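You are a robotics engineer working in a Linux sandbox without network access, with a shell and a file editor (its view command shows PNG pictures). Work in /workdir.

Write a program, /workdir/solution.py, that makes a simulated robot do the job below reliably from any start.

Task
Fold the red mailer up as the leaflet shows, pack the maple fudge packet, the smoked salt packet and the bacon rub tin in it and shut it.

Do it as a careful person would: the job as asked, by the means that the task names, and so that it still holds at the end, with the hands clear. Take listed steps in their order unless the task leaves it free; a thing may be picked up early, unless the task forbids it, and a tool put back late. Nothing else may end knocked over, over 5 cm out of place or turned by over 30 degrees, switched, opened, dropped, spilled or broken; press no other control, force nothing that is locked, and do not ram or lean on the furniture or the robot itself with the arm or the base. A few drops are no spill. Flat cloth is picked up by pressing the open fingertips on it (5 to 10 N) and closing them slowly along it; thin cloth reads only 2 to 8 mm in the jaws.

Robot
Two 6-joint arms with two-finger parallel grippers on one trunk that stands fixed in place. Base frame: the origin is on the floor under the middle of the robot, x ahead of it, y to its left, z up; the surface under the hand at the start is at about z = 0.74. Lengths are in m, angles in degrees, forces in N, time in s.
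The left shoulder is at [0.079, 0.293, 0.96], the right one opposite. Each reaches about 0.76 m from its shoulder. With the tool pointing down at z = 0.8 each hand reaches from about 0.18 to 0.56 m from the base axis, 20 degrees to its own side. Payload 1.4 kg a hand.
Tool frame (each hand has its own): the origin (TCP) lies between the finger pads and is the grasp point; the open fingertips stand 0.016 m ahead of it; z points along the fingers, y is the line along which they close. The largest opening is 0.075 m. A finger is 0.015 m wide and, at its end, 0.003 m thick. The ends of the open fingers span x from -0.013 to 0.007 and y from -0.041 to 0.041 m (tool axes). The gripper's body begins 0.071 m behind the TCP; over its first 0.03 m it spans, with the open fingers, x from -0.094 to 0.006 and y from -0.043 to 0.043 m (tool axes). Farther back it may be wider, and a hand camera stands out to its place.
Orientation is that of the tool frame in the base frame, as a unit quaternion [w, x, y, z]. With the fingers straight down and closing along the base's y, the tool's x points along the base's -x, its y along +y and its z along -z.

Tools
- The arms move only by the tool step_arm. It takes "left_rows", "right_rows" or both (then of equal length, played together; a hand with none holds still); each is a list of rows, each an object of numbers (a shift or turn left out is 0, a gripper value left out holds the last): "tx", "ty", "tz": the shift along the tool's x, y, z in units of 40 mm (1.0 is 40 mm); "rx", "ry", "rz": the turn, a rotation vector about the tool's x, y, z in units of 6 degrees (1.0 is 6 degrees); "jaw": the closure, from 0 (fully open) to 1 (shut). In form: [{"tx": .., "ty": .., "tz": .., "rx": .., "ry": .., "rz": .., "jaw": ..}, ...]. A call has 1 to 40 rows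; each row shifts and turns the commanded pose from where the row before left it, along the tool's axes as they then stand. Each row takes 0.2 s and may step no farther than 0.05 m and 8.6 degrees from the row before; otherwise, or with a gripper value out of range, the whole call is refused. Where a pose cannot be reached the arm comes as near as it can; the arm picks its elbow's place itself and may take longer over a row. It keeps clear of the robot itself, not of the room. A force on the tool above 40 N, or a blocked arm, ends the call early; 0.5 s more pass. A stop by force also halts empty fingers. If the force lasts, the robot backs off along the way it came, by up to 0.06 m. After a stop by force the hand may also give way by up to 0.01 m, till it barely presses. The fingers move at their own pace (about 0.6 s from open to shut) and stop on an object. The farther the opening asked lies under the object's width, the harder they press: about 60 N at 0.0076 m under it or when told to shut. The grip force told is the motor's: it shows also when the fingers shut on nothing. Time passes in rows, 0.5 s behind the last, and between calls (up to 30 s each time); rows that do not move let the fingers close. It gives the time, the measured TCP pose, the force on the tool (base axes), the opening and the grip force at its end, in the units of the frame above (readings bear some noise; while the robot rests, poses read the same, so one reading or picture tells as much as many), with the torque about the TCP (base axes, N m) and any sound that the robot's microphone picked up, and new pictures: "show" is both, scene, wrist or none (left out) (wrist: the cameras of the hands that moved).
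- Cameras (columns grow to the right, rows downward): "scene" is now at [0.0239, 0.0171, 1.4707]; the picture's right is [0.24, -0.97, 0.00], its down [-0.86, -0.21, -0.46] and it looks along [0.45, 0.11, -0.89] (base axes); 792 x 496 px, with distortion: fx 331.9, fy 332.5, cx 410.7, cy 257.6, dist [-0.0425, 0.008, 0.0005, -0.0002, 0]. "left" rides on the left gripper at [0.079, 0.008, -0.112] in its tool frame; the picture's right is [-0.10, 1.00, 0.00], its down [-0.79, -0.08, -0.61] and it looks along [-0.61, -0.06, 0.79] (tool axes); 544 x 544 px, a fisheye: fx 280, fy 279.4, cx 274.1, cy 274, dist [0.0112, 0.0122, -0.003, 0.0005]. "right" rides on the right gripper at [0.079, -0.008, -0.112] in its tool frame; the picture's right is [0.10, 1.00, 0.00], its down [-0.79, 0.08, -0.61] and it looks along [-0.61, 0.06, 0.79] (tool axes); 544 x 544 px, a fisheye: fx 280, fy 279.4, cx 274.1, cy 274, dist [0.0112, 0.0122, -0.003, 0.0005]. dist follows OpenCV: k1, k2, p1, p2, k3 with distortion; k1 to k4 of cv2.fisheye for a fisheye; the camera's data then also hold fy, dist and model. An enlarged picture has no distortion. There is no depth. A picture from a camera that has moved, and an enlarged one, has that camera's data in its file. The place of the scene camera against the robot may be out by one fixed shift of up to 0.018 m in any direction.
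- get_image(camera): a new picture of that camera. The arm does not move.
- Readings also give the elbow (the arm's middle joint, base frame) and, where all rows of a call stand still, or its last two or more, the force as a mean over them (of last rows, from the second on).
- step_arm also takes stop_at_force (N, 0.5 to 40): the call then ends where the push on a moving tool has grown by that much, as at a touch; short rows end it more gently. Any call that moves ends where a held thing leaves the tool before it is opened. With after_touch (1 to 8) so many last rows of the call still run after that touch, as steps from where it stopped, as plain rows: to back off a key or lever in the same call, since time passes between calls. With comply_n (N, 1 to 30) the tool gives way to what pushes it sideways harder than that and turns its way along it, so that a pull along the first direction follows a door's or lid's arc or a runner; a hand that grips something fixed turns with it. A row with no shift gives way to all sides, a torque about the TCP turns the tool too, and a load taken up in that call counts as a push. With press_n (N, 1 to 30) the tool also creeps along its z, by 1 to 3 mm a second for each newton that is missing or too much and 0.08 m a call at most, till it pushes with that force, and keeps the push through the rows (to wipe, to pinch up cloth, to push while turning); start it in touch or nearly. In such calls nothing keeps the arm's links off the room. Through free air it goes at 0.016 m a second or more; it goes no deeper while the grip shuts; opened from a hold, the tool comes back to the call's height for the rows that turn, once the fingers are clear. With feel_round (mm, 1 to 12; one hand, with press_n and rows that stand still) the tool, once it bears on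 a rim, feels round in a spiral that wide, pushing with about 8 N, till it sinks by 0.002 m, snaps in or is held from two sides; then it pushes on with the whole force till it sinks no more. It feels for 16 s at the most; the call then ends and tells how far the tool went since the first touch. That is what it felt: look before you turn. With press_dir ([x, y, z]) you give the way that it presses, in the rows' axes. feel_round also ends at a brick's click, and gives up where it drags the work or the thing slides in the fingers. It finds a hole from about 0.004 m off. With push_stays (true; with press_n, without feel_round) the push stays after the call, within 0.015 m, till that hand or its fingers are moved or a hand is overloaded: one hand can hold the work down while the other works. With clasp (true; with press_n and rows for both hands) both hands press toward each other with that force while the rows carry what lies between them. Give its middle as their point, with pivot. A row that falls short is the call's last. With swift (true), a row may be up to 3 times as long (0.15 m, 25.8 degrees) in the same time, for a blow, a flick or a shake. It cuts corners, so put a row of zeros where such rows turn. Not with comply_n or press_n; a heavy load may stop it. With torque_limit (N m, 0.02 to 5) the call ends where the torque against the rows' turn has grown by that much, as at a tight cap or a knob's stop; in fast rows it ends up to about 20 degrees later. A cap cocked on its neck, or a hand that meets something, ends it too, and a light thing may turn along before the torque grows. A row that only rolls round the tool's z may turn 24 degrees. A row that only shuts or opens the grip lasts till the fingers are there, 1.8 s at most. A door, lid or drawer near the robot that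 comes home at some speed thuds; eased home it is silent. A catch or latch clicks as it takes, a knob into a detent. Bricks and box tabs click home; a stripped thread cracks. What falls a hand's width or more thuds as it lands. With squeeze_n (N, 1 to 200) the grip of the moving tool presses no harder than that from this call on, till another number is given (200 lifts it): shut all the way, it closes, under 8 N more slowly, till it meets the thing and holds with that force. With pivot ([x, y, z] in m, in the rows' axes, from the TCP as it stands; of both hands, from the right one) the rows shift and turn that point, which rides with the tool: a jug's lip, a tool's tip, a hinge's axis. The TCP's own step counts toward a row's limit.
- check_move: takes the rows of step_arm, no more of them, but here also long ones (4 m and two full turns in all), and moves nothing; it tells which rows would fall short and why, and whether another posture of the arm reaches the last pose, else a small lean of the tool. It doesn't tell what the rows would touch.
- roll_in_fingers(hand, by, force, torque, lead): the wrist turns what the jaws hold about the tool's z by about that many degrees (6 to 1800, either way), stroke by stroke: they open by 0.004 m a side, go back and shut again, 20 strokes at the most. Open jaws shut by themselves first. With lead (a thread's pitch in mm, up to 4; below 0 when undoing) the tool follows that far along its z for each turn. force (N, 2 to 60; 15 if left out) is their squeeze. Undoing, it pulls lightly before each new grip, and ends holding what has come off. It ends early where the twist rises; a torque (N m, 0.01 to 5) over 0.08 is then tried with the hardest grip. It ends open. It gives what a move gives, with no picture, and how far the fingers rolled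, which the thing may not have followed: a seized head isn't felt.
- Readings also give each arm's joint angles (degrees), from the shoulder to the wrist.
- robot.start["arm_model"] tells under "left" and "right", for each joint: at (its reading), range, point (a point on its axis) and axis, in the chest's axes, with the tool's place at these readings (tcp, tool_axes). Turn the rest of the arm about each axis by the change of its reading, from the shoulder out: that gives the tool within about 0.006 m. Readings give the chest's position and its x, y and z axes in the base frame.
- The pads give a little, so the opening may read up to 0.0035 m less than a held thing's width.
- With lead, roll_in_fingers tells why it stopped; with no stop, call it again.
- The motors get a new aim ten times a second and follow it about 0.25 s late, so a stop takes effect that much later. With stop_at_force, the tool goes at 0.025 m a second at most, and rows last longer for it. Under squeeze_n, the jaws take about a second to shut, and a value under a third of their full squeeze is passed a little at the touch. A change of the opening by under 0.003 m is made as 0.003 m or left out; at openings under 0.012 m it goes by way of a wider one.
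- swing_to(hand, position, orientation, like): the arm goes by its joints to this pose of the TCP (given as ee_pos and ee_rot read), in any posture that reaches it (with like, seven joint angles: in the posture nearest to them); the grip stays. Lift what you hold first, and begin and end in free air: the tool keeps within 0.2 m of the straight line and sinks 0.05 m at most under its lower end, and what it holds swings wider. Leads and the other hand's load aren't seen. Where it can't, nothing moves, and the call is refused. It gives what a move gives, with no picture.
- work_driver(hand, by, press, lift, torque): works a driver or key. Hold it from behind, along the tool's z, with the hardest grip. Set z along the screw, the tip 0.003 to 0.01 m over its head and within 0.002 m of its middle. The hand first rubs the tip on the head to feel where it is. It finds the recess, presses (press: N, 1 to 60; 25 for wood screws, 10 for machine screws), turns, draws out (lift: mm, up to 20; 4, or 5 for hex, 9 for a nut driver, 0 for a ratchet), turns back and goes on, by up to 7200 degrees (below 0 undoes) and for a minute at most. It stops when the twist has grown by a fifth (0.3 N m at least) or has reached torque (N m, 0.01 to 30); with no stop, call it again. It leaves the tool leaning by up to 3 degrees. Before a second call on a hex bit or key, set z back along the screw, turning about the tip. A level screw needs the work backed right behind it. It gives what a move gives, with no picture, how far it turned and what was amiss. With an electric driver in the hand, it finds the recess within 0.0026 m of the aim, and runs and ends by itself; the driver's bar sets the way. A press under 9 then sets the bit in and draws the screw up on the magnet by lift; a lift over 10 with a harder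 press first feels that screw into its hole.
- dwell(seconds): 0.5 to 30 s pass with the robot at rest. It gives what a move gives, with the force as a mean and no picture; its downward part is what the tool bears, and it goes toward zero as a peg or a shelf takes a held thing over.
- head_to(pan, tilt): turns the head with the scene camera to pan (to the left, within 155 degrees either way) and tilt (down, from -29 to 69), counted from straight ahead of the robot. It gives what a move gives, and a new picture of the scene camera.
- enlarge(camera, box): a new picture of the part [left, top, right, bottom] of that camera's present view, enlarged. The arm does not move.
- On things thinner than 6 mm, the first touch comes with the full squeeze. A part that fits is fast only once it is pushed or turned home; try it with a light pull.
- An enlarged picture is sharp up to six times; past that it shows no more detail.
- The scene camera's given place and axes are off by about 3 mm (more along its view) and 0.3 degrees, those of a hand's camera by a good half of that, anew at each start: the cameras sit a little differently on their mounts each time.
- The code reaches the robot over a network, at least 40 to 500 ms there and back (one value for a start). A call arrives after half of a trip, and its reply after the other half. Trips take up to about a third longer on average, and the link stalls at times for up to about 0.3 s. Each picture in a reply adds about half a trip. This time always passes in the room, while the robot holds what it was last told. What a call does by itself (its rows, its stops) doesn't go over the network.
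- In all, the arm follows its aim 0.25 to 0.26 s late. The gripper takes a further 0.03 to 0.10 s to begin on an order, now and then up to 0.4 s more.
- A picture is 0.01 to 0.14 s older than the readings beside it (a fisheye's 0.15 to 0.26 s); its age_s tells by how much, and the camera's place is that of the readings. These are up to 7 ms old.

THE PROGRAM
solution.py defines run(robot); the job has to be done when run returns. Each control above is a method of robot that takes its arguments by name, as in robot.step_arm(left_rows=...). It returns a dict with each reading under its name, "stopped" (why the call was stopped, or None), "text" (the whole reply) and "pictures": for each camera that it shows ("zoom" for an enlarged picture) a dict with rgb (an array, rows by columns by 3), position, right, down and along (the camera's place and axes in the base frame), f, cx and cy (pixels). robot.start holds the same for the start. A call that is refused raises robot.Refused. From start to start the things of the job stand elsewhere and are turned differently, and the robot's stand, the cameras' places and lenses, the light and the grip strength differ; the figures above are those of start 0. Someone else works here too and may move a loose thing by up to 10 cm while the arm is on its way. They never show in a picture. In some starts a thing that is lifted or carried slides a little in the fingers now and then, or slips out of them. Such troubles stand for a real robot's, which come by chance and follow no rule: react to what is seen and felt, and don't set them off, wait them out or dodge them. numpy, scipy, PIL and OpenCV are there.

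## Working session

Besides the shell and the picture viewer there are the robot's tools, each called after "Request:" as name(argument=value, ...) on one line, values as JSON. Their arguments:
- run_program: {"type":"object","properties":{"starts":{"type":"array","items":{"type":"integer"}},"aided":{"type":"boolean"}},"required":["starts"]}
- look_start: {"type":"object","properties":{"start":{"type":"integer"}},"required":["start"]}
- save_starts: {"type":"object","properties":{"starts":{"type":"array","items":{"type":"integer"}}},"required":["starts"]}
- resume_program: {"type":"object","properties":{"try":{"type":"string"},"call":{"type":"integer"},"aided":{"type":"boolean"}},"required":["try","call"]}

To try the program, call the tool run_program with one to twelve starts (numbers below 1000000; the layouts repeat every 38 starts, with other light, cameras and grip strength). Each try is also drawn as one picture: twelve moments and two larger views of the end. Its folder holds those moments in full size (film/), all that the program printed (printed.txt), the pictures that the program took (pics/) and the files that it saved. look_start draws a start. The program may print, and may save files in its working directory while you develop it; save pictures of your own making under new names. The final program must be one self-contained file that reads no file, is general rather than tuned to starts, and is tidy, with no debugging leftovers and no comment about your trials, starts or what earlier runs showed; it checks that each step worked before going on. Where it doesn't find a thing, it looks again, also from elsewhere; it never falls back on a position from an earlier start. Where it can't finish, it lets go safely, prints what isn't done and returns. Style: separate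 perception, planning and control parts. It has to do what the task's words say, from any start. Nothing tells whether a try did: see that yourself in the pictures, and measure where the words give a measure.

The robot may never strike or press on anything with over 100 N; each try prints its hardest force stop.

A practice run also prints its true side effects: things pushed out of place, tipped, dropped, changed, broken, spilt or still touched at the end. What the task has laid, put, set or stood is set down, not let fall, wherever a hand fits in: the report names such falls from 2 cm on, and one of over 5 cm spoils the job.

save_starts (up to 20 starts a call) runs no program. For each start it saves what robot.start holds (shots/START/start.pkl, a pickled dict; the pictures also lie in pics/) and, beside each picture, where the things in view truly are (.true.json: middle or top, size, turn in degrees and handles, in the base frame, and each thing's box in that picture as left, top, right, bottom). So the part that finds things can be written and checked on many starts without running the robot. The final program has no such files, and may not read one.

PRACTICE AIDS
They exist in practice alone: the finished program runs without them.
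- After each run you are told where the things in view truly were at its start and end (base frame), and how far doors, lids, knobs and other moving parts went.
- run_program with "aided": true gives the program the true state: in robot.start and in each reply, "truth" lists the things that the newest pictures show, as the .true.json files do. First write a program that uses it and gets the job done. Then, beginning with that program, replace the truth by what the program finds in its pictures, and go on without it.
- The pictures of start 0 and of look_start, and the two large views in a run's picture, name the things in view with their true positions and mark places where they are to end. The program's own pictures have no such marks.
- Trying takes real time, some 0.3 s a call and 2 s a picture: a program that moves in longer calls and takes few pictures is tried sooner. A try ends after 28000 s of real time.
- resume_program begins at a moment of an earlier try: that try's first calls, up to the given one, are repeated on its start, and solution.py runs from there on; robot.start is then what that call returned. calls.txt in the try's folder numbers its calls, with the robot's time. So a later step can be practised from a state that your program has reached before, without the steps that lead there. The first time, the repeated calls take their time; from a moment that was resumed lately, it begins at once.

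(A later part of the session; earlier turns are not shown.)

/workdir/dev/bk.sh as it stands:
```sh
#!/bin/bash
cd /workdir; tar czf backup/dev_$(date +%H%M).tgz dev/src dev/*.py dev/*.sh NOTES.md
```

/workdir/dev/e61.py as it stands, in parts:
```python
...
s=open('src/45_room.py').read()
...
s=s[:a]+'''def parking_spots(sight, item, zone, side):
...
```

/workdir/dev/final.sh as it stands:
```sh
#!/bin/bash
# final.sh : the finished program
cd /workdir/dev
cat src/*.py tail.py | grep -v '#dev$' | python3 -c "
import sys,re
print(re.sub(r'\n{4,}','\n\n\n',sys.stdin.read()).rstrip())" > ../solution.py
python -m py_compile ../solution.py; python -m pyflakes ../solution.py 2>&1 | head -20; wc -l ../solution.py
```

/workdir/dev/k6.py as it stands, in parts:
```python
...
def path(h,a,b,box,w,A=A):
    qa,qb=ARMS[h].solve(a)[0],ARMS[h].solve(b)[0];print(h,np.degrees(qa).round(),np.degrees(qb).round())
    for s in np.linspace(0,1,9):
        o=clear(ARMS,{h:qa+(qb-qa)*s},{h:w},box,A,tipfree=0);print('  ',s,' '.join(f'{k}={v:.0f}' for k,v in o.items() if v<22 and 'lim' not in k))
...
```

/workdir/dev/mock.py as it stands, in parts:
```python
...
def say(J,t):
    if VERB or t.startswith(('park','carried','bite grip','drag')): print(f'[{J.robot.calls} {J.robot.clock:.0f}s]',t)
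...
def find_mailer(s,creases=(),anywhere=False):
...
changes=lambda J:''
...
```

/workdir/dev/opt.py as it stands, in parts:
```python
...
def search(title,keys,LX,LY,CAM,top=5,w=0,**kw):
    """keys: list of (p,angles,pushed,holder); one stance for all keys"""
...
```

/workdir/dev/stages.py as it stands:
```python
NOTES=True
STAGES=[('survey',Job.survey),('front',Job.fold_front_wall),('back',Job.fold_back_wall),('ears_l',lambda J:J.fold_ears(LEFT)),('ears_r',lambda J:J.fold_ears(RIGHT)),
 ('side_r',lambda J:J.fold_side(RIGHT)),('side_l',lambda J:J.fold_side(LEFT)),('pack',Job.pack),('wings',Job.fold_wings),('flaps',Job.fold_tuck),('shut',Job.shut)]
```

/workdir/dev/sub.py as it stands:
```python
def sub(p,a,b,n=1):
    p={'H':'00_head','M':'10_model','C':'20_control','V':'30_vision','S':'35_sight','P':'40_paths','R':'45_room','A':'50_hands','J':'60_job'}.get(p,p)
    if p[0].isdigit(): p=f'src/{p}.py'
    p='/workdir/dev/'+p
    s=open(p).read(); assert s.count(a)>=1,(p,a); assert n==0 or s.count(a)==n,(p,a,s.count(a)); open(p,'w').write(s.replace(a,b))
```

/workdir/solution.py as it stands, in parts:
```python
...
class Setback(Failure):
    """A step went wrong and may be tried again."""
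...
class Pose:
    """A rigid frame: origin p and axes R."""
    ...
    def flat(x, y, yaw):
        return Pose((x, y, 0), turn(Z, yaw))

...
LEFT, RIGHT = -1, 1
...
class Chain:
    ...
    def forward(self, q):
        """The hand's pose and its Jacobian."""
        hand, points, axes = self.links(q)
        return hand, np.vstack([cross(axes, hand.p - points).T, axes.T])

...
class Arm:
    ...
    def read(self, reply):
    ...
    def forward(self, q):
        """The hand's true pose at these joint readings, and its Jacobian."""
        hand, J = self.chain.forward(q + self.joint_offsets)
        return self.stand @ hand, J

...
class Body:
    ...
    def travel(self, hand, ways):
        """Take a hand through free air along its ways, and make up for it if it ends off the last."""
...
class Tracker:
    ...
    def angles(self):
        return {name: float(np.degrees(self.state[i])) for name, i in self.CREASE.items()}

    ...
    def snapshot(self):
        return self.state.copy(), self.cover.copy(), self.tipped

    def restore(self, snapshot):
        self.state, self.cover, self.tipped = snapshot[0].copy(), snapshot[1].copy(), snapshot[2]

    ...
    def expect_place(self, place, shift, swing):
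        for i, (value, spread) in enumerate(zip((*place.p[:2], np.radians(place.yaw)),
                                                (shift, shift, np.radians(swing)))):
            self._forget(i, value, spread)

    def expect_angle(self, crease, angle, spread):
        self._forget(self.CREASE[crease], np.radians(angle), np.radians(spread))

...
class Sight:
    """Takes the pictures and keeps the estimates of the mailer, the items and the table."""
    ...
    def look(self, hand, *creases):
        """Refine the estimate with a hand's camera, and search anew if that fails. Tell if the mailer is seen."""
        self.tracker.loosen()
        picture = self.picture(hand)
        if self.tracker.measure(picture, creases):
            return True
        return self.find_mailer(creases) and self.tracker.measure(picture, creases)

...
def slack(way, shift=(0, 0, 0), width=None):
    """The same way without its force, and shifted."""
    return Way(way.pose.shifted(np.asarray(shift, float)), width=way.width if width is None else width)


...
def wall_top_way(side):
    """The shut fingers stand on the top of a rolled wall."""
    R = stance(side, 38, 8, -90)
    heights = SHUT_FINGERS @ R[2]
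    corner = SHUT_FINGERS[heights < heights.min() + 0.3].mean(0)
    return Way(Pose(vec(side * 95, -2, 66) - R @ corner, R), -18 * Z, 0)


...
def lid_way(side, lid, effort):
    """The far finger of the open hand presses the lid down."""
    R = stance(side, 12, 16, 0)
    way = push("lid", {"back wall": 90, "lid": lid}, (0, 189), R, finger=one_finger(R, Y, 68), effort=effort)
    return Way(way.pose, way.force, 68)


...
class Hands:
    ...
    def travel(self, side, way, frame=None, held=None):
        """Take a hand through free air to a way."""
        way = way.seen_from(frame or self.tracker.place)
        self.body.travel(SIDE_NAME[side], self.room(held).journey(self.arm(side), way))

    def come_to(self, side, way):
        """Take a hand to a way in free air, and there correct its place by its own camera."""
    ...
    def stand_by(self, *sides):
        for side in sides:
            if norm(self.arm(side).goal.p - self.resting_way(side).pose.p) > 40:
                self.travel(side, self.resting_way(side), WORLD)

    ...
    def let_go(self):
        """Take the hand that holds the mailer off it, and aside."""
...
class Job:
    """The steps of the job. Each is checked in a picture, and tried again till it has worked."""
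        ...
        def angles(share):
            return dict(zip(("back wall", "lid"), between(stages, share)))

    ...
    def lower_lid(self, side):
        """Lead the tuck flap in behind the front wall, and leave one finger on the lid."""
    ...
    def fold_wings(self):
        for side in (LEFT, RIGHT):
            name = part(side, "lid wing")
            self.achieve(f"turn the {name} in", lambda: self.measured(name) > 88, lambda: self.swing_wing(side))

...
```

```bash
cd /workdir/dev; cat ../runs/082_start810/printed.txt; wc -l ../runs/082_start810/calls.txt; tail -n 150 ../runs/082_start810/calls.txt | cut -c1-170 | head -110
```

```text
While trying to shut the lid: the card does not give way as it should
While trying to shut the lid: the lid is not to be seen
While trying to shut the lid: the lid is not to be seen
While trying to shut the lid: the lid is not to be seen
While trying to shut the lid: the lid is not to be seen
While trying to shut the lid: the lid is not to be seen
Beginning a step again: could not shut the lid
While trying to shut the lid: the lid is not to be seen
While trying to shut the lid: the lid is not to be seen
While trying to shut the lid: the lid is not to be seen
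While trying to shut the lid: the lid is not to be seen
While trying to shut the lid: the lid is not to be seen
While trying to shut the lid: the lid is not to be seen
While trying to shut the lid: the lid is not to be seen
Stopped: could not shut the lid. Not done: shut the lid.
538 ../runs/082_start810/calls.txt
389 993.8 s step_arm
390 996.8 s step_arm
391 999.6 s step_arm
392 1000.0 s get_image
393 1004.4 s step_arm
394 1007.3 s step_arm
395 1010.4 s step_arm
396 1010.8 s get_image
397 1014.6 s step_arm
398 1014.9 s get_image
399 1019.0 s step_arm
400 1019.4 s get_image
401 1023.5 s step_arm
402 1023.9 s get_image
403 1029.1 s step_arm
404 1031.5 s step_arm
405 1034.4 s step_arm
406 1050.2 s dwell
407 1053.1 s step_arm
408 1057.0 s step_arm
409 1059.5 s step_arm
410 1062.8 s step_arm
411 1066.1 s step_arm
412 1066.5 s get_image
413 1067.2 s get_image
414 1068.2 s get_image
415 1069.0 s get_image
416 1070.1 s enlarge
417 1074.2 s step_arm
418 1074.5 s get_image
419 1079.2 s step_arm
420 1082.4 s step_arm
421 1082.7 s get_image
422 1086.8 s step_arm
423 1093.1 s step_arm
424 1095.4 s step_arm
425 1095.8 s get_image
426 1100.7 s step_arm
427 1103.1 s step_arm
428 1107.0 s step_arm
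429 1109.7 s step_arm
430 1112.8 s step_arm
431 1116.0 s step_arm
432 1116.4 s get_image
433 1117.1 s get_image
434 1118.0 s get_image
435 1118.7 s get_image
436 1119.7 s get_image
437 1120.3 s get_image
438 1123.0 s step_arm
439 1125.9 s step_arm
440 1129.0 s step_arm
441 1129.4 s get_image
442 1130.2 s get_image
443 1131.1 s get_image
444 1131.9 s get_image
445 1132.8 s get_image
446 1133.5 s get_image
447 1136.2 s step_arm
448 1139.1 s step_arm
449 1142.3 s step_arm
450 1142.6 s get_image
451 1143.3 s get_image
452 1144.3 s get_image
453 1145.0 s get_image
454 1146.0 s get_image
455 1146.8 s get_image
456 1149.4 s step_arm
457 1152.4 s step_arm
458 1155.5 s step_arm
459 1155.9 s get_image
460 1156.6 s get_image
461 1157.6 s get_image
462 1158.3 s get_image
463 1159.4 s get_image
464 1160.1 s get_image
465 1162.8 s step_arm
466 1165.7 s step_arm
467 1168.8 s step_arm
468 1169.3 s get_image
469 1170.1 s get_image
470 1171.0 s get_image
471 1171.7 s get_image
472 1172.7 s get_image
473 1173.3 s get_image
474 1176.0 s step_arm
475 1178.9 s step_arm
476 1182.1 s step_arm
477 1182.5 s get_image
478 1183.2 s get_image
479 1184.2 s get_image
480 1184.8 s get_image
481 1185.8 s get_image
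482 1186.5 s get_image
483 1189.3 s step_arm
484 1192.1 s step_arm
485 1195.4 s step_arm
486 1195.7 s get_image
487 1196.5 s get_image
488 1197.5 s get_image
489 1198.2 s get_image
490 1199.5 s get_image
491 1200.2 s get_image
492 1202.9 s step_arm
493 1205.8 s step_arm
494 1209.1 s step_arm
495 1209.4 s get_image
496 1210.1 s get_image
497 1211.1 s get_image
498 1211.9 s get_image
```

```bash
cd /workdir/dev; cat src/20_control.py; grep -n "class Tracker" -A260 src/30_vision.py | head -330
```

```text
# ==========================================================================================
# Control
# ==========================================================================================

OPEN = 75.0


class Blocked(Setback):
    """The robot ended a motion early."""


class Way:
    """A point of a hand's path: its pose, its opening, and the force and torque that it is to exert."""

    def __init__(self, pose, force=(0, 0, 0), width=None, torque=(0, 0, 0)):
        self.pose, self.width = pose, width
        self.force, self.torque = np.asarray(force, float), np.asarray(torque, float)

    @property
    def load(self):
        return np.r_[self.force, self.torque]

    def seen_from(self, frame):
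        """The same way, given in the frame in which `frame` places this one's."""
        return Way(frame @ self.pose, frame.R @ self.force, self.width, frame.R @ self.torque)


class Arm:
    """One arm. It turns paths into rows that allow for its soft and sticky joints."""

    STIFFNESS = vec(80, 80, 80, 10, 10, 10) * 1000
    DEAD_BAND = np.radians([0.35, 1.5, 0.95, 0.8, 0.8, 0.8])
    LIMIT_MARGIN, MOST_BEND, MOST_LAG = np.radians(2.0), np.radians(13.5), 138.0
    STAND_CORNER = vec(164, 167)  # x and z, with the margin that the robot keeps from its stand
    FINGER_SPHERES = [(0, 1.5, -6, 8), (-4, 3, -17, 12), (-11, 4, -33, 18), (-6, 8, -55, 17), (-34, 8, -58, 22),
                      (-12, 10, -76, 21), (-42, 10, -78, 21), (-72, 10, -80, 21)]
    GRIPPER_SPHERES = [(x, y, -102, 27) for x in (-16, -44, -72) for y in (-22, 22)] + [
        (-44, 0, -135, 36), (-44, 0, -170, 36), (15, 0, -138, 15), (38, 0, -138, 15), (60, 0, -138, 15),
        (89, 0, -140, 24)]

    def __init__(self, name, start):
        self.name = name
        chest = Pose(world_point(start["chest position"]), np.array(start["chest axes"]).T)
        self.chain = Chain(start["arm_model"][name], chest)
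        self.joint_offsets, self.stand = np.zeros(6), Pose()
        self.bands = np.array([self.DEAD_BAND, self.DEAD_BAND])
        self.read(start)
        self.restart()
        self.width_sent = self.width

    def read(self, reply):
        w, x, y, z = reply[f"{self.name}_ee_rot"]
        tool = Pose(world_point(reply[f"{self.name}_ee_pos"]), Rotation.from_quat([x, y, z, w]).as_matrix())
        self.reading = tool @ Pose(Chain.FINGER_END * Z)
        joints = np.radians(reply[f"{self.name}_joint angles"])[Chain.JOINTS]
        self.q = self.chain.inverse(self.reading, joints)[0]
        self.width = reply[f"{self.name}_width"] * 1000
        self.sensed_force = np.array(reply[f"{self.name}_contact_force"], float)

    def restart(self):
        """Take the pose that is read as the one that is commanded."""
        self.aim, self.aim_q, self.goal_q = self.reading, self.q, self.q
        self.heading, self.load = np.zeros(6), np.zeros(6)

    def forward(self, q):
        """The hand's true pose at these joint readings, and its Jacobian."""
        hand, J = self.chain.forward(q + self.joint_offsets)
        return self.stand @ hand, J

    @property
    def pose(self):
        return self.forward(self.q)[0]

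    @property
    def goal(self):
        return self.forward(self.goal_q)[0]

    def solve(self, pose, q=None):
        """Joint readings for a true pose, and by how much they miss it."""
        return self.chain.inverse(pose, self.chain.guess(pose) if q is None else q, self.forward, self.LIMIT_MARGIN)

    def spheres(self, q=None, width=None, upper_arm=True):
        """Centres and radii of spheres that cover the arm and its gripper."""
        hand, points, axes = self.chain.links((self.q if q is None else q) + self.joint_offsets)
        half = (self.width if width is None else width) / 2
        gripper = [(x, side * (half + y), z, r) for side in (-1, 1) for x, y, z, r in self.FINGER_SPHERES]
        gripper = np.array(gripper + self.GRIPPER_SPHERES)
        motor = points[4] + 30 * axes[4] * np.sign((points[4] - points[5]) @ axes[4])
        centres, radii = [hand(gripper[:, :3]), motor], [gripper[:, 3], [38]]
        for joint, count, radius in ((1, 6 * upper_arm, 50), (2, 7, 44), (3, 2, 40), (4, 2, 38)):
            centres.append(np.linspace(points[joint], points[joint + 1], count))
            radii.append(np.full(count, radius))
        return self.stand(np.vstack(centres)), np.concatenate(radii)

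    def bend(self, q, load):
        """How far a load at the hand bends each joint."""
        return self.chain.forward(q)[1].T @ load / self.STIFFNESS

    def strain(self, q, bend):
        """The share that this bend has of the most that the robot allows."""
        lag = self.chain.forward(q + bend)[0].p - self.chain.forward(q)[0].p
        return max(np.abs(bend).max() / self.MOST_BEND, norm(lag) / self.MOST_LAG)

    def stand_gap(self, q, width):
        """How far the robot reckons the arm to be from its stand, and the direction away from that."""
        centres, radii = self.spheres(q - self.joint_offsets, width, upper_arm=False)
        beyond = self.stand.inverse()(centres)[:, [0, 2]] - self.STAND_CORNER
        beyond = np.maximum(beyond, np.minimum(beyond.max(1), 0)[:, None])
        gaps = np.where(beyond.max(1) > 0, np.hypot(*beyond.T), beyond.max(1)) - radii
        x, z = beyond[gaps.argmin()]
        return gaps.min(), unit(vec(x, 0, z)) if max(x, z) > 0 else X

    def ease(self, ways, least=0.0):
        """How far the ways stay from the arm's limits, in about degrees; no use going on under `least`."""
        ease, q = 30.0, None
        for way in ways:
            q, miss = self.solve(way.pose, q)
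            joints, (low, high) = np.degrees(q), np.degrees(self.chain.limits).T
            ease = min(ease, (joints - low).min() - 2, (high - joints).min() - 2, (joints[2] - 22) / 2, 146 - joints[2],
                       80 - abs(joints[4] - 90), self.stand_gap(q, way.width)[0] / 2 + 3, 30 - 30 * miss)
            if way.load.any():
                bend = self.bend(q, way.load)
                ease = min(ease, 62 - 54 * self.strain(q, bend), self.stand_gap(q + bend, way.width)[0] / 2 + 12)
            if ease < least:
                break
        return ease

    def rows_along(self, ways, step, swing):
        """For each way, the rows of a straight line to it, at most `step` mm and `swing` degrees each."""
        legs, pose, load, width = [], self.goal, self.load, self.width_sent
        for way in ways:
            twist, end_width = pose.twist_to(way.pose), width if way.width is None else way.width
            ramp = 2 if norm(load[:3]) < 1 and norm(way.force) > 9 else 1  # meet the work slowly
            count = int(max(norm(twist[:3]) / step, np.degrees(norm(twist[3:])) / swing,
                            ramp * norm(way.force - load[:3]) / 4.5, abs(end_width - width) / 25) + 0.99) or 1
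            rows = []
            for share in np.arange(1, count + 1) / count:
                q = self.solve(pose.nudged(twist * share), self.goal_q)[0]
                rows += self._rows_to(q, load + (way.load - load) * share ** ramp, max(width, end_width))
                self._set_width(rows[-1], width + (end_width - width) * share, share == 1)
            legs.append(rows)
            pose, load, width = way.pose, way.load, end_width
        return legs

    def rows_by_joints(self, ways, step, swing):
        """Rows for a journey through free air, on which the joints turn evenly."""
        rows, width = [], max(self.width_sent, ways[-1].width or 0)
        for way in ways:
            first, last = self.goal_q, self.solve(way.pose)[0]
            shift = norm(way.pose.p - self.goal.p)
            count = int(max(shift / step, np.degrees(np.abs(last - first).max()) / swing)) + 1
            for share in np.arange(1, count + 1) / count:
                rows += self._rows_to(first + (last - first) * share, way.load, width)
        if ways[-1].width is not None:
            self._set_width(rows[0], ways[-1].width, True)
        return rows

    def _set_width(self, row, width, exact):
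        if abs(width - self.width_sent) > (0.01 if exact else 3.5):
            self.width_sent = width
            row["jaw"] = float(np.clip(1 - width / OPEN, 0, 1))

    def _rows_to(self, q, load, width):
        """Aim beyond q by the joints' dead bands and by what the load bends them, but clear of the stand."""
        self.heading = np.clip(self.heading + (q - self.goal_q) / np.radians(0.15), -1, 1)
        self.goal_q, self.load = q, load
        bend = self.bend(q, load)
        aim_q = q + bend / max(self.strain(q, bend), 1) + self.heading * np.where(self.heading > 0, *self.bands)
        gap, away = self.stand_gap(aim_q, width)
        if gap < 0:
            aim_q = self.chain.inverse(self.chain.forward(aim_q)[0].shifted(-gap * away), aim_q)[0]
        self.aim_q = np.clip(aim_q, *self.chain.limits.T)
        aim = self.chain.forward(self.aim_q)[0]
        to_tool = Pose(-Chain.FINGER_END * Z)
        change = (self.aim @ to_tool).inverse() @ aim @ to_tool
        self.aim = aim
        spin = rot_log(change.R)
        count = int(max(norm(change.p) / 49, np.degrees(norm(spin)) / 8.5)) + 1
        rows = []
        for i in range(count):
            shift = rot_exp(spin * i / count).T @ change.p
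            values = np.r_[shift / 40, np.degrees(spin) / 6] / count
            rows.append(dict(zip(("tx", "ty", "tz", "rx", "ry", "rz"), values.tolist())))
        return rows

    def learn_dead_bands(self):
        """At rest in free air, each joint trails its aim by its dead band."""
        trail = (self.aim_q - self.q) * self.heading
        for i in np.flatnonzero(np.abs(self.heading) == 1):
            band = self.bands[int(self.heading[i] < 0)]
            band[i] += 0.6 * (np.clip(trail[i], 0.2 * self.DEAD_BAND[i], 2 * self.DEAD_BAND[i]) - band[i])


class Body:
    """The robot: moves the two arms together and keeps their readings."""

    def __init__(self, robot):
        self.robot = robot
        self.arms = {name: Arm(name, robot.start) for name in HANDS}
        self.reply, self.clicks = robot.start, 0

    def move(self, hand, ways, step=12.0, swing=5.0, rest=1, **options):
        """Lead a hand in straight lines along its ways, then rest for some rows.

        Card that gives way between the fingers makes the robot stop as for a lost hold. The hand then goes on.
        """
        for _ in range(5):
            legs = self.arms[hand].rows_along(ways, step, swing)
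            played = self._play(hand, sum(legs, []) + [{}] * rest, **options)
            if played is None:
                return
            ways = ways[min(np.searchsorted(np.cumsum([len(leg) for leg in legs]), played), len(ways) - 1):]
        raise Blocked("the card does not follow the fingers")

    def travel(self, hand, ways):
        """Take a hand through free air along its ways, and make up for it if it ends off the last."""
        arm = self.arms[hand]
        for _ in range(2):
            if self._play(hand, arm.rows_by_joints(ways, 35.0, 7.0) + [{}] * 2) is not None:
                raise Blocked("something went out of the fingers")
            arm.learn_dead_bands()
            if norm(arm.goal.p - arm.pose.p) < 11:
                return
            print('   OFF', hand, arm.goal.p - arm.pose.p)  #dev
            self._command_anew(hand)
            ways = ways[-1:]

    def wait(self, seconds):
        self._note(self.robot.dwell(seconds=seconds))

    def _play(self, hand, rows, **options):
        """Play rows. If the robot stops them for a lost hold, tell how many it has played."""
        for first in range(0, len(rows), 40):
            reply = self.robot.step_arm(**{f"{hand}_rows": rows[first:first + 40]}, **options)
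            self._note(reply)
            if reply["stopped"]:
                self._restart(hand)
                lost = re.search(r"row (\d+).*left the tool", reply["stopped"])
                if lost:
                    return first + int(lost[1])
                self._command_anew(hand)
                raise Blocked(reply["stopped"])
            if f"{hand} hand out of reach" in reply["text"]:
                self._command_anew(hand)
                raise Blocked(f"the {hand} hand fell short")
        return None

    def _command_anew(self, hand):
        """Set a hand's command to the pose that is read, for the robot changes it when it ends a motion early."""
        reply = self.reply
        self.arms[hand].restart()
        with contextlib.suppress(self.robot.Refused):
            self._note(self.robot.swing_to(hand=hand, position=reply[f"{hand}_ee_pos"],
                                           orientation=reply[f"{hand}_ee_rot"], like=reply[f"{hand}_joint angles"]))

    def _restart(self, hand):
        """A stop leaves both arms slack where they are. If the other was holding, it takes up its load again."""
        arm, other = sorted(self.arms.values(), key=lambda arm: arm.name != hand)
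        holds = [Way(pose, other.load[:3], None, other.load[3:]) for pose in (other.pose, other.goal)]
        arm.restart()
        other.restart()
        arm.width_sent = arm.width
        if holds[0].load.any():
            self.move(other.name, holds)

    def _note(self, reply):
        self.reply = reply
        self.clicks += sum(line.count("click") for line in reply["text"].splitlines() if line.startswith("heard"))
        for arm in self.arms.values():
            arm.read(reply)


189:class Tracker:
190-    """One estimate of the mailer's place and creases and of the errors of cameras and arms.
191-
192-    The state holds, in millimetres and radians: the mailer's x, y and yaw; its crease angles;
193-    the scene camera's error; for each arm the offsets of its joints, of its stand and of its
194-    camera; and the play in the joints of the arm that took the newest picture. While the back
195-    wall is only slightly bent, the mailer may be tipped: it then rests on its lid.
196-    """
197-
198-    PLACE, SCENE, PLAY = slice(0, 3), slice(19, 25), slice(61, 67)
199-    CREASE = {name: 3 + i for i, name in enumerate(CREASES)}
200-    JOINTS = {"left": slice(25, 31), "right": slice(43, 49)}
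201-    STAND = {"left": slice(31, 37), "right": slice(49, 55)}
202-    MOUNT = {"left": slice(37, 43), "right": slice(55, 61)}
203-    PLAY_SPREAD = np.radians(0.12)
204-    STAND_PIVOT = vec(400, 0, 0)
205-    ENOUGH = 0.55
206-
207-    def __init__(self, arms):
208-        self.arms = arms
209-        arm = np.r_[[np.radians(1.8)] * 6, [1.5] * 3, [0.004] * 3, [1.2] * 3, [0.003] * 3]
210-        spread = np.r_[100, 100, 1, [0.01] * len(CREASES), [9] * 3, [0.006] * 3, arm, arm, [self.PLAY_SPREAD] * 6]
211-        self.state, self.cover, self.tipped = np.zeros(len(spread)), np.diag(spread ** 2), False
212-
213-    @property
214-    def place(self):
215-        x, y, yaw = self.state[self.PLACE]
216-        return Pose.flat(x, y, np.degrees(yaw))
217-
218-    @property
219-    def angles(self):
220-        return {name: float(np.degrees(self.state[i])) for name, i in self.CREASE.items()}
221-
222-    def spread(self, crease):
223-        return float(np.degrees(np.sqrt(self.cover[self.CREASE[crease], self.CREASE[crease]])))
224-
225-    def panel_places(self, angles=None, place=None):
226-        motions, place = fold(angles or self.angles), place or self.place
227-        if self.tipped:
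228-            place = place @ motions["back wall"].inverse()
229-        return {name: place @ motion for name, motion in motions.items()}
230-
231-    def steady(self, creases):
232-        """The panels that stay in their places when these creases bend."""
233-        if self.tipped and "back wall" in creases:
234-            return [name for name in PANELS if hangs_on(name, ["back wall"])]
235-        return [name for name in PANELS if not hangs_on(name, creases)]
236-
237-    def snapshot(self):
238-        return self.state.copy(), self.cover.copy(), self.tipped
239-
240-    def restore(self, snapshot):
241-        self.state, self.cover, self.tipped = snapshot[0].copy(), snapshot[1].copy(), snapshot[2]
242-
243-    def spheres(self):
244-        centres, radii = zip(*(arm.spheres() for arm in self.arms.values()))
245-        return np.vstack(centres), np.concatenate(radii)
246-
247-    def _forget(self, index, value, spread):
248-        self.cover[index, :] = self.cover[:, index] = 0
249-        self.state[index], self.cover[index, index] = value, spread ** 2
250-
251-    def expect_place(self, place, shift, swing):
252-        for i, (value, spread) in enumerate(zip((*place.p[:2], np.radians(place.yaw)),
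253-                                                (shift, shift, np.radians(swing)))):
254-            self._forget(i, value, spread)
255-
256-    def expect_angle(self, crease, angle, spread):
257-        self._forget(self.CREASE[crease], np.radians(angle), np.radians(spread))
258-
259-    def loosen(self, shift=2.0, swing=1.0, bend=1.0):
260-        """Allow for small motions since the last picture."""
261-        self.cover[:19, :19] += np.diag(np.r_[shift, shift, np.radians(swing), [np.radians(bend)] * 16] ** 2)
262-
263-    def place_camera(self, picture):
264-        """Set the picture's camera, and the arms, to where the estimate has them."""
265-        for hand, arm in self.arms.items():
266-            arm.joint_offsets = self.state[self.JOINTS[hand]].copy()
267-            arm.stand = Pose(self.STAND_PIVOT).nudged(self.state[self.STAND[hand]]) @ Pose(-self.STAND_PIVOT)
268-        if picture.camera == "scene":
269-            picture.pose = picture.given.nudged(self.state[self.SCENE])
270-        else:
271-            arm = self.arms[picture.camera]
272-            mount = arm.reading.inverse() @ picture.given @ Pose().nudged(self.state[self.MOUNT[arm.name]])
273-            picture.pose = arm.forward(arm.q + self.state[self.PLAY])[0] @ mount
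274-
275-    def _jacobian(self, picture, edges, places):
276-        """How each edge point's offset in the picture changes with the state."""
277-        g, points = edges.gradient, edges.points
278-        H = np.zeros((len(points), len(self.state)))
279-
280-        def about(pivot):
281-            return cross(points - pivot, g)
282-
283-        H[:, :2], H[:, 2] = g[:, :2], about(self.place.p)[:, 2]
284-        carried = {name: edges.panel == name for name in PANELS}
285-        for name in CREASES[::-1]:
286-            panel, place = PANELS[name], places[name]
287-            moved = carried[name] - float(self.tipped and name == "back wall")
288-            H[:, self.CREASE[name]] = about(place(panel.hinge)) @ (place.R @ panel.axis) * moved
289-            carried[panel.parent] = carried[panel.parent] | carried[name]
290-        if picture.camera == "scene":
291-            H[:, self.SCENE] = -np.c_[g, about(picture.pose.p)]
292-            return H
293-        hand, arm = picture.camera, self.arms[picture.camera]
294-        _, pivots, axes = arm.chain.links(arm.q + arm.joint_offsets)
295-        H[:, self.JOINTS[hand]] = H[:, self.PLAY] = -np.stack([about(p) @ a for p, a in zip(pivots, axes)], 1)
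296-        H[:, self.STAND[hand]] = -np.c_[g, about(self.STAND_PIVOT)]
297-        H[:, self.MOUNT[hand]] = -np.c_[g @ picture.pose.R, about(picture.pose.p) @ picture.pose.R]
298-        return H
299-
300-    def scan(self, picture, crease):
301-        """Try a crease's angles. One far from the last is taken only if the panels are seen there."""
302-        angles, spheres, steady = self.angles, self.spheres(), self.steady([crease])
303-        least = 0 if crease == "back wall" else -44 if "ear" in crease else -20
304-        most = min(angles[crease] + (36 if crease == "front wall" else 44), 132)
305-        self.place_camera(picture)
306-
307-        def score(angle):
308-            edges = Edges(picture, self.panel_places({**angles, crease: angle}), spheres)
309-            evidence, change = edges.evidence(picture), (angle - angles[crease]) / 8
310-            seen = abs(change) < 1 or evidence[~np.isin(edges.panel, steady)].sum() > 4
311-            return evidence.sum() - 2.5 * np.log1p(change ** 2) - 1000 * (not seen)
312-
313-        self.expect_angle(crease, max(steps(least, most, 4), key=score), 4)
314-
315-    def fit(self, picture, names=PANELS):
316-        """Fit the estimate to some panels in a picture, unless that shows too few of their edges."""
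317-        for index in range(self.PLAY.start, self.PLAY.stop):
318-            self._forget(index, 0.0, self.PLAY_SPREAD)
319-        prior, information = self.state.copy(), np.linalg.inv(self.cover)
320-        spheres, share = self.spheres(), 0.0
321-        for trust in (2.5, 1.6, 1.0, 0.5, 0.25, 0.1, 0.0):
322-            self.place_camera(picture)
323-            places = self.panel_places()
324-            edges = Edges(picture, places, spheres, names)
325-            if edges.distinct.sum() < 30:
326-                share = 0.0
327-                break
328-            H, noise = self._jacobian(picture, edges, places), edges.noise
329-            reach = np.clip(trust * np.sqrt(np.sum(H @ self.cover * H, 1)) + 2.5 * noise, 2, 50)
330-            offsets, found = edges.find(picture, reach)
331-            step = np.zeros(len(prior))
332-            for width in (1.0, 0.7, 0.5, 0.35, 0.3):
333-                misfit = (offsets - H @ step) / np.maximum(width * reach, noise)
334-                weight = found / (1 + misfit ** 2) ** 2 / (3 * noise) ** 2
335-                posterior = information + (H.T * weight) @ H
336-                step = np.linalg.solve(posterior, H.T @ (weight * offsets) + information @ (prior - self.state))
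337-            self.state = self.state + step
338-            share = float(np.mean((found & (np.abs(offsets - H @ step) < 2 * noise))[edges.distinct]))
339-        if share > self.ENOUGH:
340-            self.cover = np.linalg.inv(posterior)
341-        else:
342-            self.state = prior
343-        self.state[self.PLAY] = 0
344-        self.place_camera(picture)
345-        self.share = share  #dev
346-        return share > self.ENOUGH
347-
348-    def measure(self, picture, creases):
349-        """Fit the mailer's place, and the angles of these creases however far they are off."""
350-        before, fits = self.snapshot(), []
351-        may_rock = "back wall" in creases and 3 < self.angles["back wall"] < 60
352-        for tipped in (False, True) if may_rock else (self.tipped,):
353-            self.restore(before)
354-            self.tipped = tipped
355-            if self.fit(picture, self.steady(creases)):
356-                for crease in creases:
357-                    self.scan(picture, crease)
358-                if creases:
359-                    self.fit(picture)
360-                edges = Edges(picture, self.panel_places(), self.spheres())
361-                fits.append((edges.evidence(picture).sum(), self.snapshot()))
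362-        self.restore(max(fits, key=lambda fit: fit[0])[1] if fits else before)
363-        self.place_camera(picture)
364-        self.fits = [round(fit[0]) for fit in fits]  #dev
365-        return bool(fits)
366-
367-
```

View /workdir/runs/082_start810/film.png

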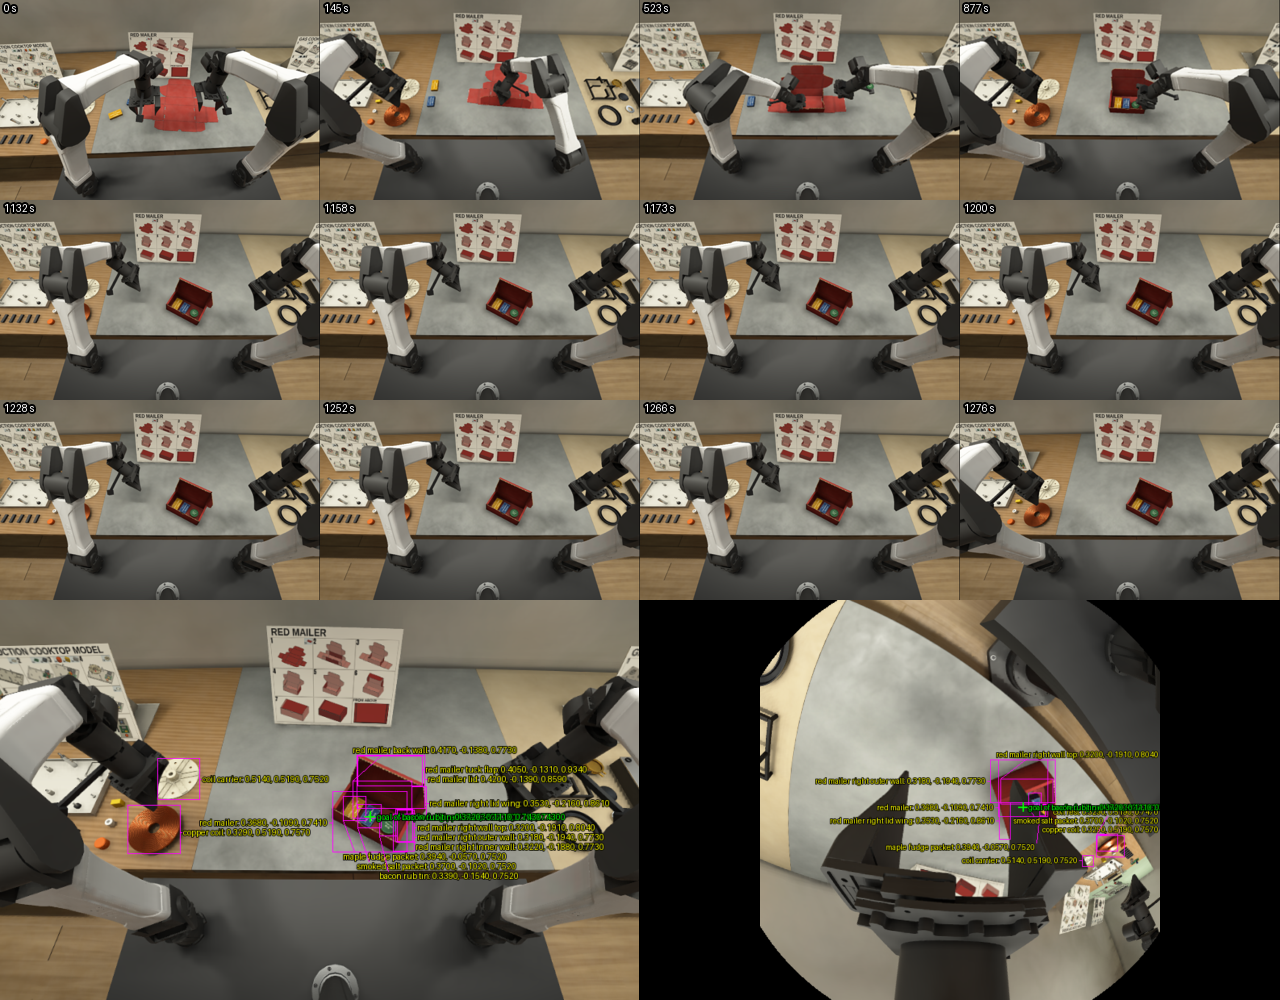

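```bash
cd /workdir/dev; ./bk.sh >/dev/null 2>&1; cat > ed8.py <<'EOF'
from sub import sub
sub('J','''    def measure_lid(self):
        """Measure the lid from the side, once it has come forward."""
        hands = self.hands
        hands.let_go()
        hands.travel(LEFT, slack(wall_top_way(LEFT), 60 * Z + LEFT * 50 * X))
        for guess in ((self.angle("lid"), self.angle("tuck flap")), (22, 75), (55, 45)):
            for name, angle in zip(("lid", "tuck flap"), guess):
                self.tracker.expect_angle(name, angle, 5)
            if self.sight.look("left", "lid", "tuck flap"):
                self.say(f"side view {self.angle('back wall'):.0f} {self.angle('lid'):.0f} {self.angle('tuck flap'):.0f} {changes(self)}")  #dev
                return
        raise Setback("the lid is not to be seen")
''','''    def find_lid(self, search):
        """Whether a search finds the mailer, with its lid as expected, sprung back or pushed upright."""
        before = self.tracker.snapshot()
        for guess in ((self.angle("lid"), self.angle("tuck flap")), (22, 75), (55, 45), (0, 48)):
            for name, angle in zip(("lid", "tuck flap"), guess):
                self.tracker.expect_angle(name, angle, 5)
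            if search():
                self.say(f"lid view {self.angle('back wall'):.0f} {self.angle('lid'):.0f} {self.angle('tuck flap'):.0f} {changes(self)}")  #dev
                return True
        self.tracker.restore(before)
        return False

    def measure_lid(self):
        """Measure the lid from the side, once it has come forward. If it is not there, search from the head."""
        hands, sight, creases = self.hands, self.sight, ("lid", "tuck flap")
        hands.let_go()
        hands.travel(LEFT, slack(wall_top_way(LEFT), 60 * Z + LEFT * 50 * X))
        if self.find_lid(lambda: sight.look("left", *creases)):
            return
        hands.stand_by(LEFT, RIGHT)
        if (self.find_lid(lambda: sight.find_mailer(creases))
                or self.find_lid(lambda: sight.find_mailer(creases, anywhere=True))):
            raise Setback("the mailer is not where it was")
        raise Setback("the lid is not to be seen")
''')
sub('J','''        hands, pressings = self.hands, 0

        def is_tucked(gap):''','''        hands, pressings, lowered = self.hands, 0, False

        def is_tucked(gap):''')
sub('J','''            nonlocal pressings
            if is_tucked(14):
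                hands.stand_by(LEFT)
                hands.come_to(RIGHT, slack(lid_way(RIGHT, 73, 0), 40 * Z))
            else:
                pressings = 0
                self.lower_lid(RIGHT)
''','''            nonlocal pressings, lowered
            if is_tucked(14):
                hands.stand_by(LEFT)
                hands.come_to(RIGHT, slack(lid_way(RIGHT, 73, 0), 40 * Z))
            else:
                if lowered and self.angle("lid") < 12:  # what pushed the lid back up may have opened its wings
                    hands.stand_by(LEFT)
                    self.fold_wings()
                pressings, lowered = 0, True
                self.lower_lid(RIGHT)
''')
EOF
python ed8.py; ./final.sh; awk 'length>120' ../solution.py; wc -l ../solution.py; diff final_082.py ../solution.py; cat mock.py | head -120
```

```text
python3.13: No module named pyflakes
2570 ../solution.py
2570 ../solution.py
2503a2504,2514
>     def find_lid(self, search):
>         """Whether a search finds the mailer, with its lid as expected, sprung back or pushed upright."""
>         before = self.tracker.snapshot()
>         for guess in ((self.angle("lid"), self.angle("tuck flap")), (22, 75), (55, 45), (0, 48)):
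>             for name, angle in zip(("lid", "tuck flap"), guess):
>                 self.tracker.expect_angle(name, angle, 5)
>             if search():
>                 return True
>         self.tracker.restore(before)
>         return False
> 
2505,2506c2516,2517
<         """Measure the lid from the side, once it has come forward."""
<         hands = self.hands
---
>         """Measure the lid from the side, once it has come forward. If it is not there, search from the head."""
>         hands, sight, creases = self.hands, self.sight, ("lid", "tuck flap")
2509,2513c2520,2525
<         for guess in ((self.angle("lid"), self.angle("tuck flap")), (22, 75), (55, 45)):
<             for name, angle in zip(("lid", "tuck flap"), guess):
<                 self.tracker.expect_angle(name, angle, 5)
<             if self.sight.look("left", "lid", "tuck flap"):
<                 return
---
>         if self.find_lid(lambda: sight.look("left", *creases)):
>             return
>         hands.stand_by(LEFT, RIGHT)
>         if (self.find_lid(lambda: sight.find_mailer(creases))
>                 or self.find_lid(lambda: sight.find_mailer(creases, anywhere=True))):
>             raise Setback("the mailer is not where it was")
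2518c2530
<         hands, pressings = self.hands, 0
---
>         hands, pressings, lowered = self.hands, 0, False
2529c2541
<             nonlocal pressings
---
>             nonlocal pressings, lowered
2534c2546,2549
<                 pressings = 0
---
>                 if lowered and self.angle("lid") < 12:  # what pushed the lid back up may have opened its wings
>                     hands.stand_by(LEFT)
>                     self.fold_wings()
>                 pressings, lowered = 0, True
"""kinematic dry run: the world does what the program expects.  python mock.py layouts..."""
import sys,glob,pickle,json,time,traceback
for _f in sorted(glob.glob('/workdir/dev/src/*.py')): exec(compile(open(_f).read(),_f,'exec'))
np.set_printoptions(precision=0,suppress=True,linewidth=200)
def truth_of(n):
    o={}
    for f in glob.glob(f'/workdir/shots/{n}/pics/*.true.json'):
        j=json.load(open(f))
        for t in (j if isinstance(j,list) else j['things']): o[t['name']]=t
    return o
VERB=len(sys.argv)==2
def where(): return '>'.join(f.name for f in traceback.extract_stack() if f.name not in('achieve','__init__') and (hasattr(Job,f.name) or hasattr(Hands,f.name)))[-50:]
class Mock:
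    def __init__(s,n): s.start=pickle.load(open(f'/workdir/shots/{n}/start.pkl','rb'));s.T=truth_of(n);s.n=int(n);s.clock=0;s.calls=0;s.held={};s.low=(99,'')
    def reply(s):
        r=dict(stopped=None,text='');w=where();s.calls+=1
        for h,a in J.body.arms.items():
            p=a.chain.forward(a.goal_q)[0]@Pose(-16*Z);x,y,z,ww=Rotation.from_matrix(p.R).as_quat()
            r[f'{h}_ee_pos']=(p.p+740*Z)/1000;r[f'{h}_ee_rot']=[ww,x,y,z];q=np.zeros(7);q[Chain.JOINTS]=np.degrees(a.goal_q);r[f'{h}_joint angles']=q
            wd=max(a.width_sent,2.2)
            for i,pl in J.sight.items.items():
                if a.width_sent<1 and 'pick_up' in w and norm(pl.p-a.goal.p)<25: s.held[h]=i
            if a.width_sent>1: s.held.pop(h,None)
            if h in s.held: wd=s.held[h].width-1.5
            r[f'{h}_width']=wd/1000;r[f'{h}_contact_force']=[0,0,0]
            if a.load[2]<-9 and 'seat_tabs' in w: r['text']='heard click click'
            if 'squeeze_wall' in w and a.width_sent<1: r[f'{h}_width']=.0085
        return r
    def step_arm(s,**k):
        s.clock+=.2*max(len(k.get('left_rows',[])),len(k.get('right_rows',[])))+.8;return s.reply()
    def dwell(s,seconds): s.clock+=seconds;return s.reply()
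    def head_to(s,**k): pass
def say(J,t):
    if VERB or t.startswith(('park','carried','bite grip','drag')): print(f'[{J.robot.calls} {J.robot.clock:.0f}s]',t)
Job.say=say;Job.item_note=lambda J,t:None;Job.note=lambda J,t:None
_solve=Arm.solve;MISSED={}
def solve(s,pose,q=None):
    q,m=_solve(s,pose,q)
    if m>3 and sys._getframe(1).f_code.co_name.startswith('rows') and m>MISSED.get(where(),0)+10: MISSED[where()]=m;print('   MISS',s.name,round(m),pose.p.round(),np.degrees(q).round(),where())
    return q,m
Arm.solve=solve
def find_mailer(s,creases=(),anywhere=False):
    m=J.robot.T['red mailer'];s.overview=Picture('scene',J.robot.start['pictures']['scene']);tr=s.tracker
    tr.expect_place(Pose.flat(m['centre'][0]*1000,m['centre'][1]*1000,m['yaw']),5,2)
    a={h:Arm(h,J.robot.start) for h in HANDS};t=Tracker(a);t.restore(tr.snapshot());t.fit(s.overview)
    s.table=Table(s.overview,t.spheres(),mailer_mask(BENCH,s.overview.pose.p,t.panel_places()))
    fs=[f for f in sorted(glob.glob('/workdir/runs/05[3-9]*/c_survey.pkl')+glob.glob('/workdir/runs/0[6-9]*/c_survey.pkl')) if int(f.split('start')[1].split('/')[0])%38==J.robot.n]
    if fs: vars(s.table).update(pickle.load(open(fs[-1],'rb'))['table'])
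    else: print('   (no survey)')
    for i in ITEMS:
        m=J.robot.T.get(i.name)
        s.items[i]=Pose.flat(m['centre'][0]*1000,m['centre'][1]*1000,m['yaw']) if m else Pose.flat(450,-400+130*ITEMS.index(i)*0+800*(i is FUDGE),0)
    return True
Sight.find_mailer=find_mailer;Sight.map_table=lambda s:None
for f in('picture','look','measure','close_up'): setattr(Sight,f,lambda s,*a,**k:True)
Sight.find_item=Sight.check_item=lambda s,*a,**k:True
_drag=Hands.drag
def drag(s,item,shift):
    say(J,f'drag {item and item.name} by {shift}');_drag(s,item,shift)
    if item: s.sight.items[item]=s.sight.items[item].shifted(shift)
    else: s.tracker.expect_place(s.tracker.place.shifted(shift*.8),5,2)
changes=lambda J:''
Hands.drag=drag
try: exec(open('/workdir/dev/mock_extra.py').read())
except FileNotFoundError: pass
exec(open('/workdir/dev/stages.py').read())
for n in sys.argv[1:]:
    print('####',n);J=Job(Mock(n));t=time.time();MISSED.clear()
    try:
        for name,f in STAGES: f(J)
    except Failure as e: print('FAILURE',e)
    except Exception: traceback.print_exc(file=sys.stdout)
    print(f'end {J.robot.calls} calls {J.robot.clock:.0f}s cpu {time.time()-t:.0f}')
```

```bash
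cd /workdir/runs; for d in 07[5-9]_* 08*_*; do [ -f $d/calls.txt ] && echo "$d $(python3 - "$d" <<'EOF'
import sys,re
L=[l.split() for l in open(sys.argv[1]+'/calls.txt')]
L=[l for l in L if len(l)>3 and l[0].isdigit()]
t=[float(l[1]) for l in L]
n=[i for i in range(1,len(L)) if L[i][3].startswith('dwell') and t[i]-t[i-1]>14.5]
print(len(L), t[-1], 'presses', len(n), [round(t[i]) for i in n])
EOF
) $(tr '\n' '|' < $d/printed.txt | cut -c1-150)"; done; ls /workdir/pics | head
```

```text
075_start600 71 137.6 presses 0 [] 
076_start583 122 239.7 presses 0 [] 
076_start600 131 269.1 presses 0 [] 
076_start621 110 208.8 presses 0 [] 
076_start634 130 240.0 presses 0 [] 
076_start636 118 217.5 presses 0 [] 
076_start676 135 285.4 presses 0 [] 
077_start760 464 1147.7 presses 0 [] While trying to fold the right side: the left hand fell short|The mailer is folded, packed and shut.|
077_start761 410 953.1 presses 0 [] While trying to pack the smoked salt packet: something went out of the fingers|The mailer is folded, packed and shut.|
077_start762 431 971.8 presses 0 [] The mailer is folded, packed and shut.|
077_start764 434 1054.9 presses 0 [] The mailer is folded, packed and shut.|
077_start767 439 1095.2 presses 0 [] While trying to pack the bacon rub tin: something went out of the fingers|The mailer is folded, packed and shut.|
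077_start769 430 1124.8 presses 0 [] The mailer is folded, packed and shut.|
077_start771 274 618.8 presses 0 [] While trying to turn the right back ear in: stopped in row 17 (right hand): the arm was blocked; the commanded pose is now the measured one|Stopped: c
077_start777 420 994.3 presses 0 [] The mailer is folded, packed and shut.|
077_start780 470 1091.8 presses 0 [] While trying to pack the maple fudge packet: something went out of the fingers|The mailer is folded, packed and shut.|
077_start783 490 1066.0 presses 0 [] While trying to fold the left side: the wall is not rolled round the ears|While trying to fold the left side: the card does not give way as it should|
077_start793 259 563.4 presses 0 [] While trying to fold the right side: the mailer is not to be seen|While trying to fold the right side: the mailer is not to be seen|While trying to fo
077_start794 409 995.8 presses 0 [] The mailer is folded, packed and shut.|
078_start793 250 549.3 presses 0 [] start {'clock': 537.8, 'right_ee_pos': [0.3787, -0.0858, 0.7635], 'right_ee_rot': [0.238, 0.016, 0.971, -0.005], 'right_width': 0.0092, 'right_grip_fo
079_start0 6 9.1 presses 0 [] pressed 3.8 [0.3603, 0.1726, 0.7478] [-3.9, 1.4, 33.8] [0.3588, -0.1612, 0.9495] None|swing 4.6 [0.3603, 0.1726, 0.7479] [-3.3, 1.9, 32.7] [0.3588, -0
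080_start760 490 1194.0 presses 2 [1132, 1176] 
080_start771 292 691.3 presses 0 [] 
080_start793 495 1086.6 presses 2 [1032, 1073] 
080_start800 437 1114.0 presses 2 [1054, 1098] 
080_start801 499 1213.5 presses 2 [1152, 1198] 
080_start802 454 996.5 presses 2 [941, 983] 
081_start803 426 962.7 presses 2 [908, 949] The mailer is folded, packed and shut.|
081_start804 392 982.7 presses 2 [925, 968] The mailer is folded, packed and shut.|
081_start805 282 641.4 presses 0 [] While trying to fold the right side: stopped in row 3 (right hand): the force on the tool passed its limit at 40 N (the readings are from after the st
081_start806 414 1088.8 presses 2 [1028, 1073] The mailer is folded, packed and shut.|
081_start807 434 1079.3 presses 2 [1022, 1065] The mailer is folded, packed and shut.|
081_start809 510 1263.8 presses 2 [1205, 1249] While trying to fold the right side: stopped in row 10 (right hand): the arm was blocked; the commanded pose is now the measured one|While trying to p
082_start805 429 1039.9 presses 2 [985, 1027] The mailer is folded, packed and shut.|
082_start810 538 1275.4 presses 1 [1050] While trying to shut the lid: the card does not give way as it should|While trying to shut the lid: the lid is not to be seen|While trying to shut the
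082_start811 469 1269.4 presses 2 [1207, 1254] The mailer is folded, packed and shut.|
082_start812 418 947.9 presses 2 [893, 935] While trying to pack the smoked salt packet: the smoked salt packet is not in the fingers|The mailer is folded, packed and shut.|
082_start813 436 993.3 presses 2 [939, 980] The mailer is folded, packed and shut.|
082_start814 416 1014.9 presses 2 [959, 1001] The mailer is folded, packed and shut.|
```

```bash
cd /workdir/dev; ls mock_extra.py 2>/dev/null && cat mock_extra.py; cat > mock_extra.py <<'EOF'
UPSET=[True]
def look(s,hand,*creases):
    return not (UPSET[0] and 'measure_lid' in [f.name for f in traceback.extract_stack()])
Sight.look=look
_fm=Sight.find_mailer
def fm(s,creases=(),anywhere=False):
    if not creases: return _fm(s,creases,anywhere)
    print('  search',anywhere,round(s.tracker.angles['lid']))
    if round(s.tracker.angles['lid'])!=0: return False
    UPSET[0]=False
    s.tracker.expect_place(Pose.flat(368,-109,-120),3,1);s.tracker.expect_angle('lid',-2,2);s.tracker.expect_angle('right lid wing',56,2)
    return True
Sight.find_mailer=fm
EOF
timeout 200 python mock.py 12 2>&1 | tail -22; rm mock_extra.py; python -c "
import ast;ast.parse(open('/workdir/solution.py').read());print('parses')"; python -c "
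import sys;sys.path.insert(0,'/workdir');import solution;print(solution.Job.find_lid)"; cp ../solution.py final_083.py
```

```text
[282 855s]    seen 88 45 112
[283 857s]    seen 88 45 112
[284 859s]    seen 88 45 112
[285 861s]    seen 88 45 112
  search False 90
  search False 22
  search False 55
  search False 0
[295 902s] lid view 88 -2 48 
While trying to shut the lid: the mailer is not where it was
[295 902s] shut the lid
[295 902s] turn the right lid wing in
[299 914s] carried -1 -50 6 to [400.  -0.   0.] -90
   hold_down [0. 0. 0.]
[316 968s]    seen 88 45 112
[317 970s]    seen 88 45 112
[318 972s]    seen 88 45 112
[319 974s]    seen 88 45 112
[328 1011s] lid view 88 90 90 
[328 1011s] shut the lid
[335 1046s] lid view 88 90 90 
end 336 calls 1049s cpu 12
parses
<function Job.find_lid at 0x7ff3555013a0>
```

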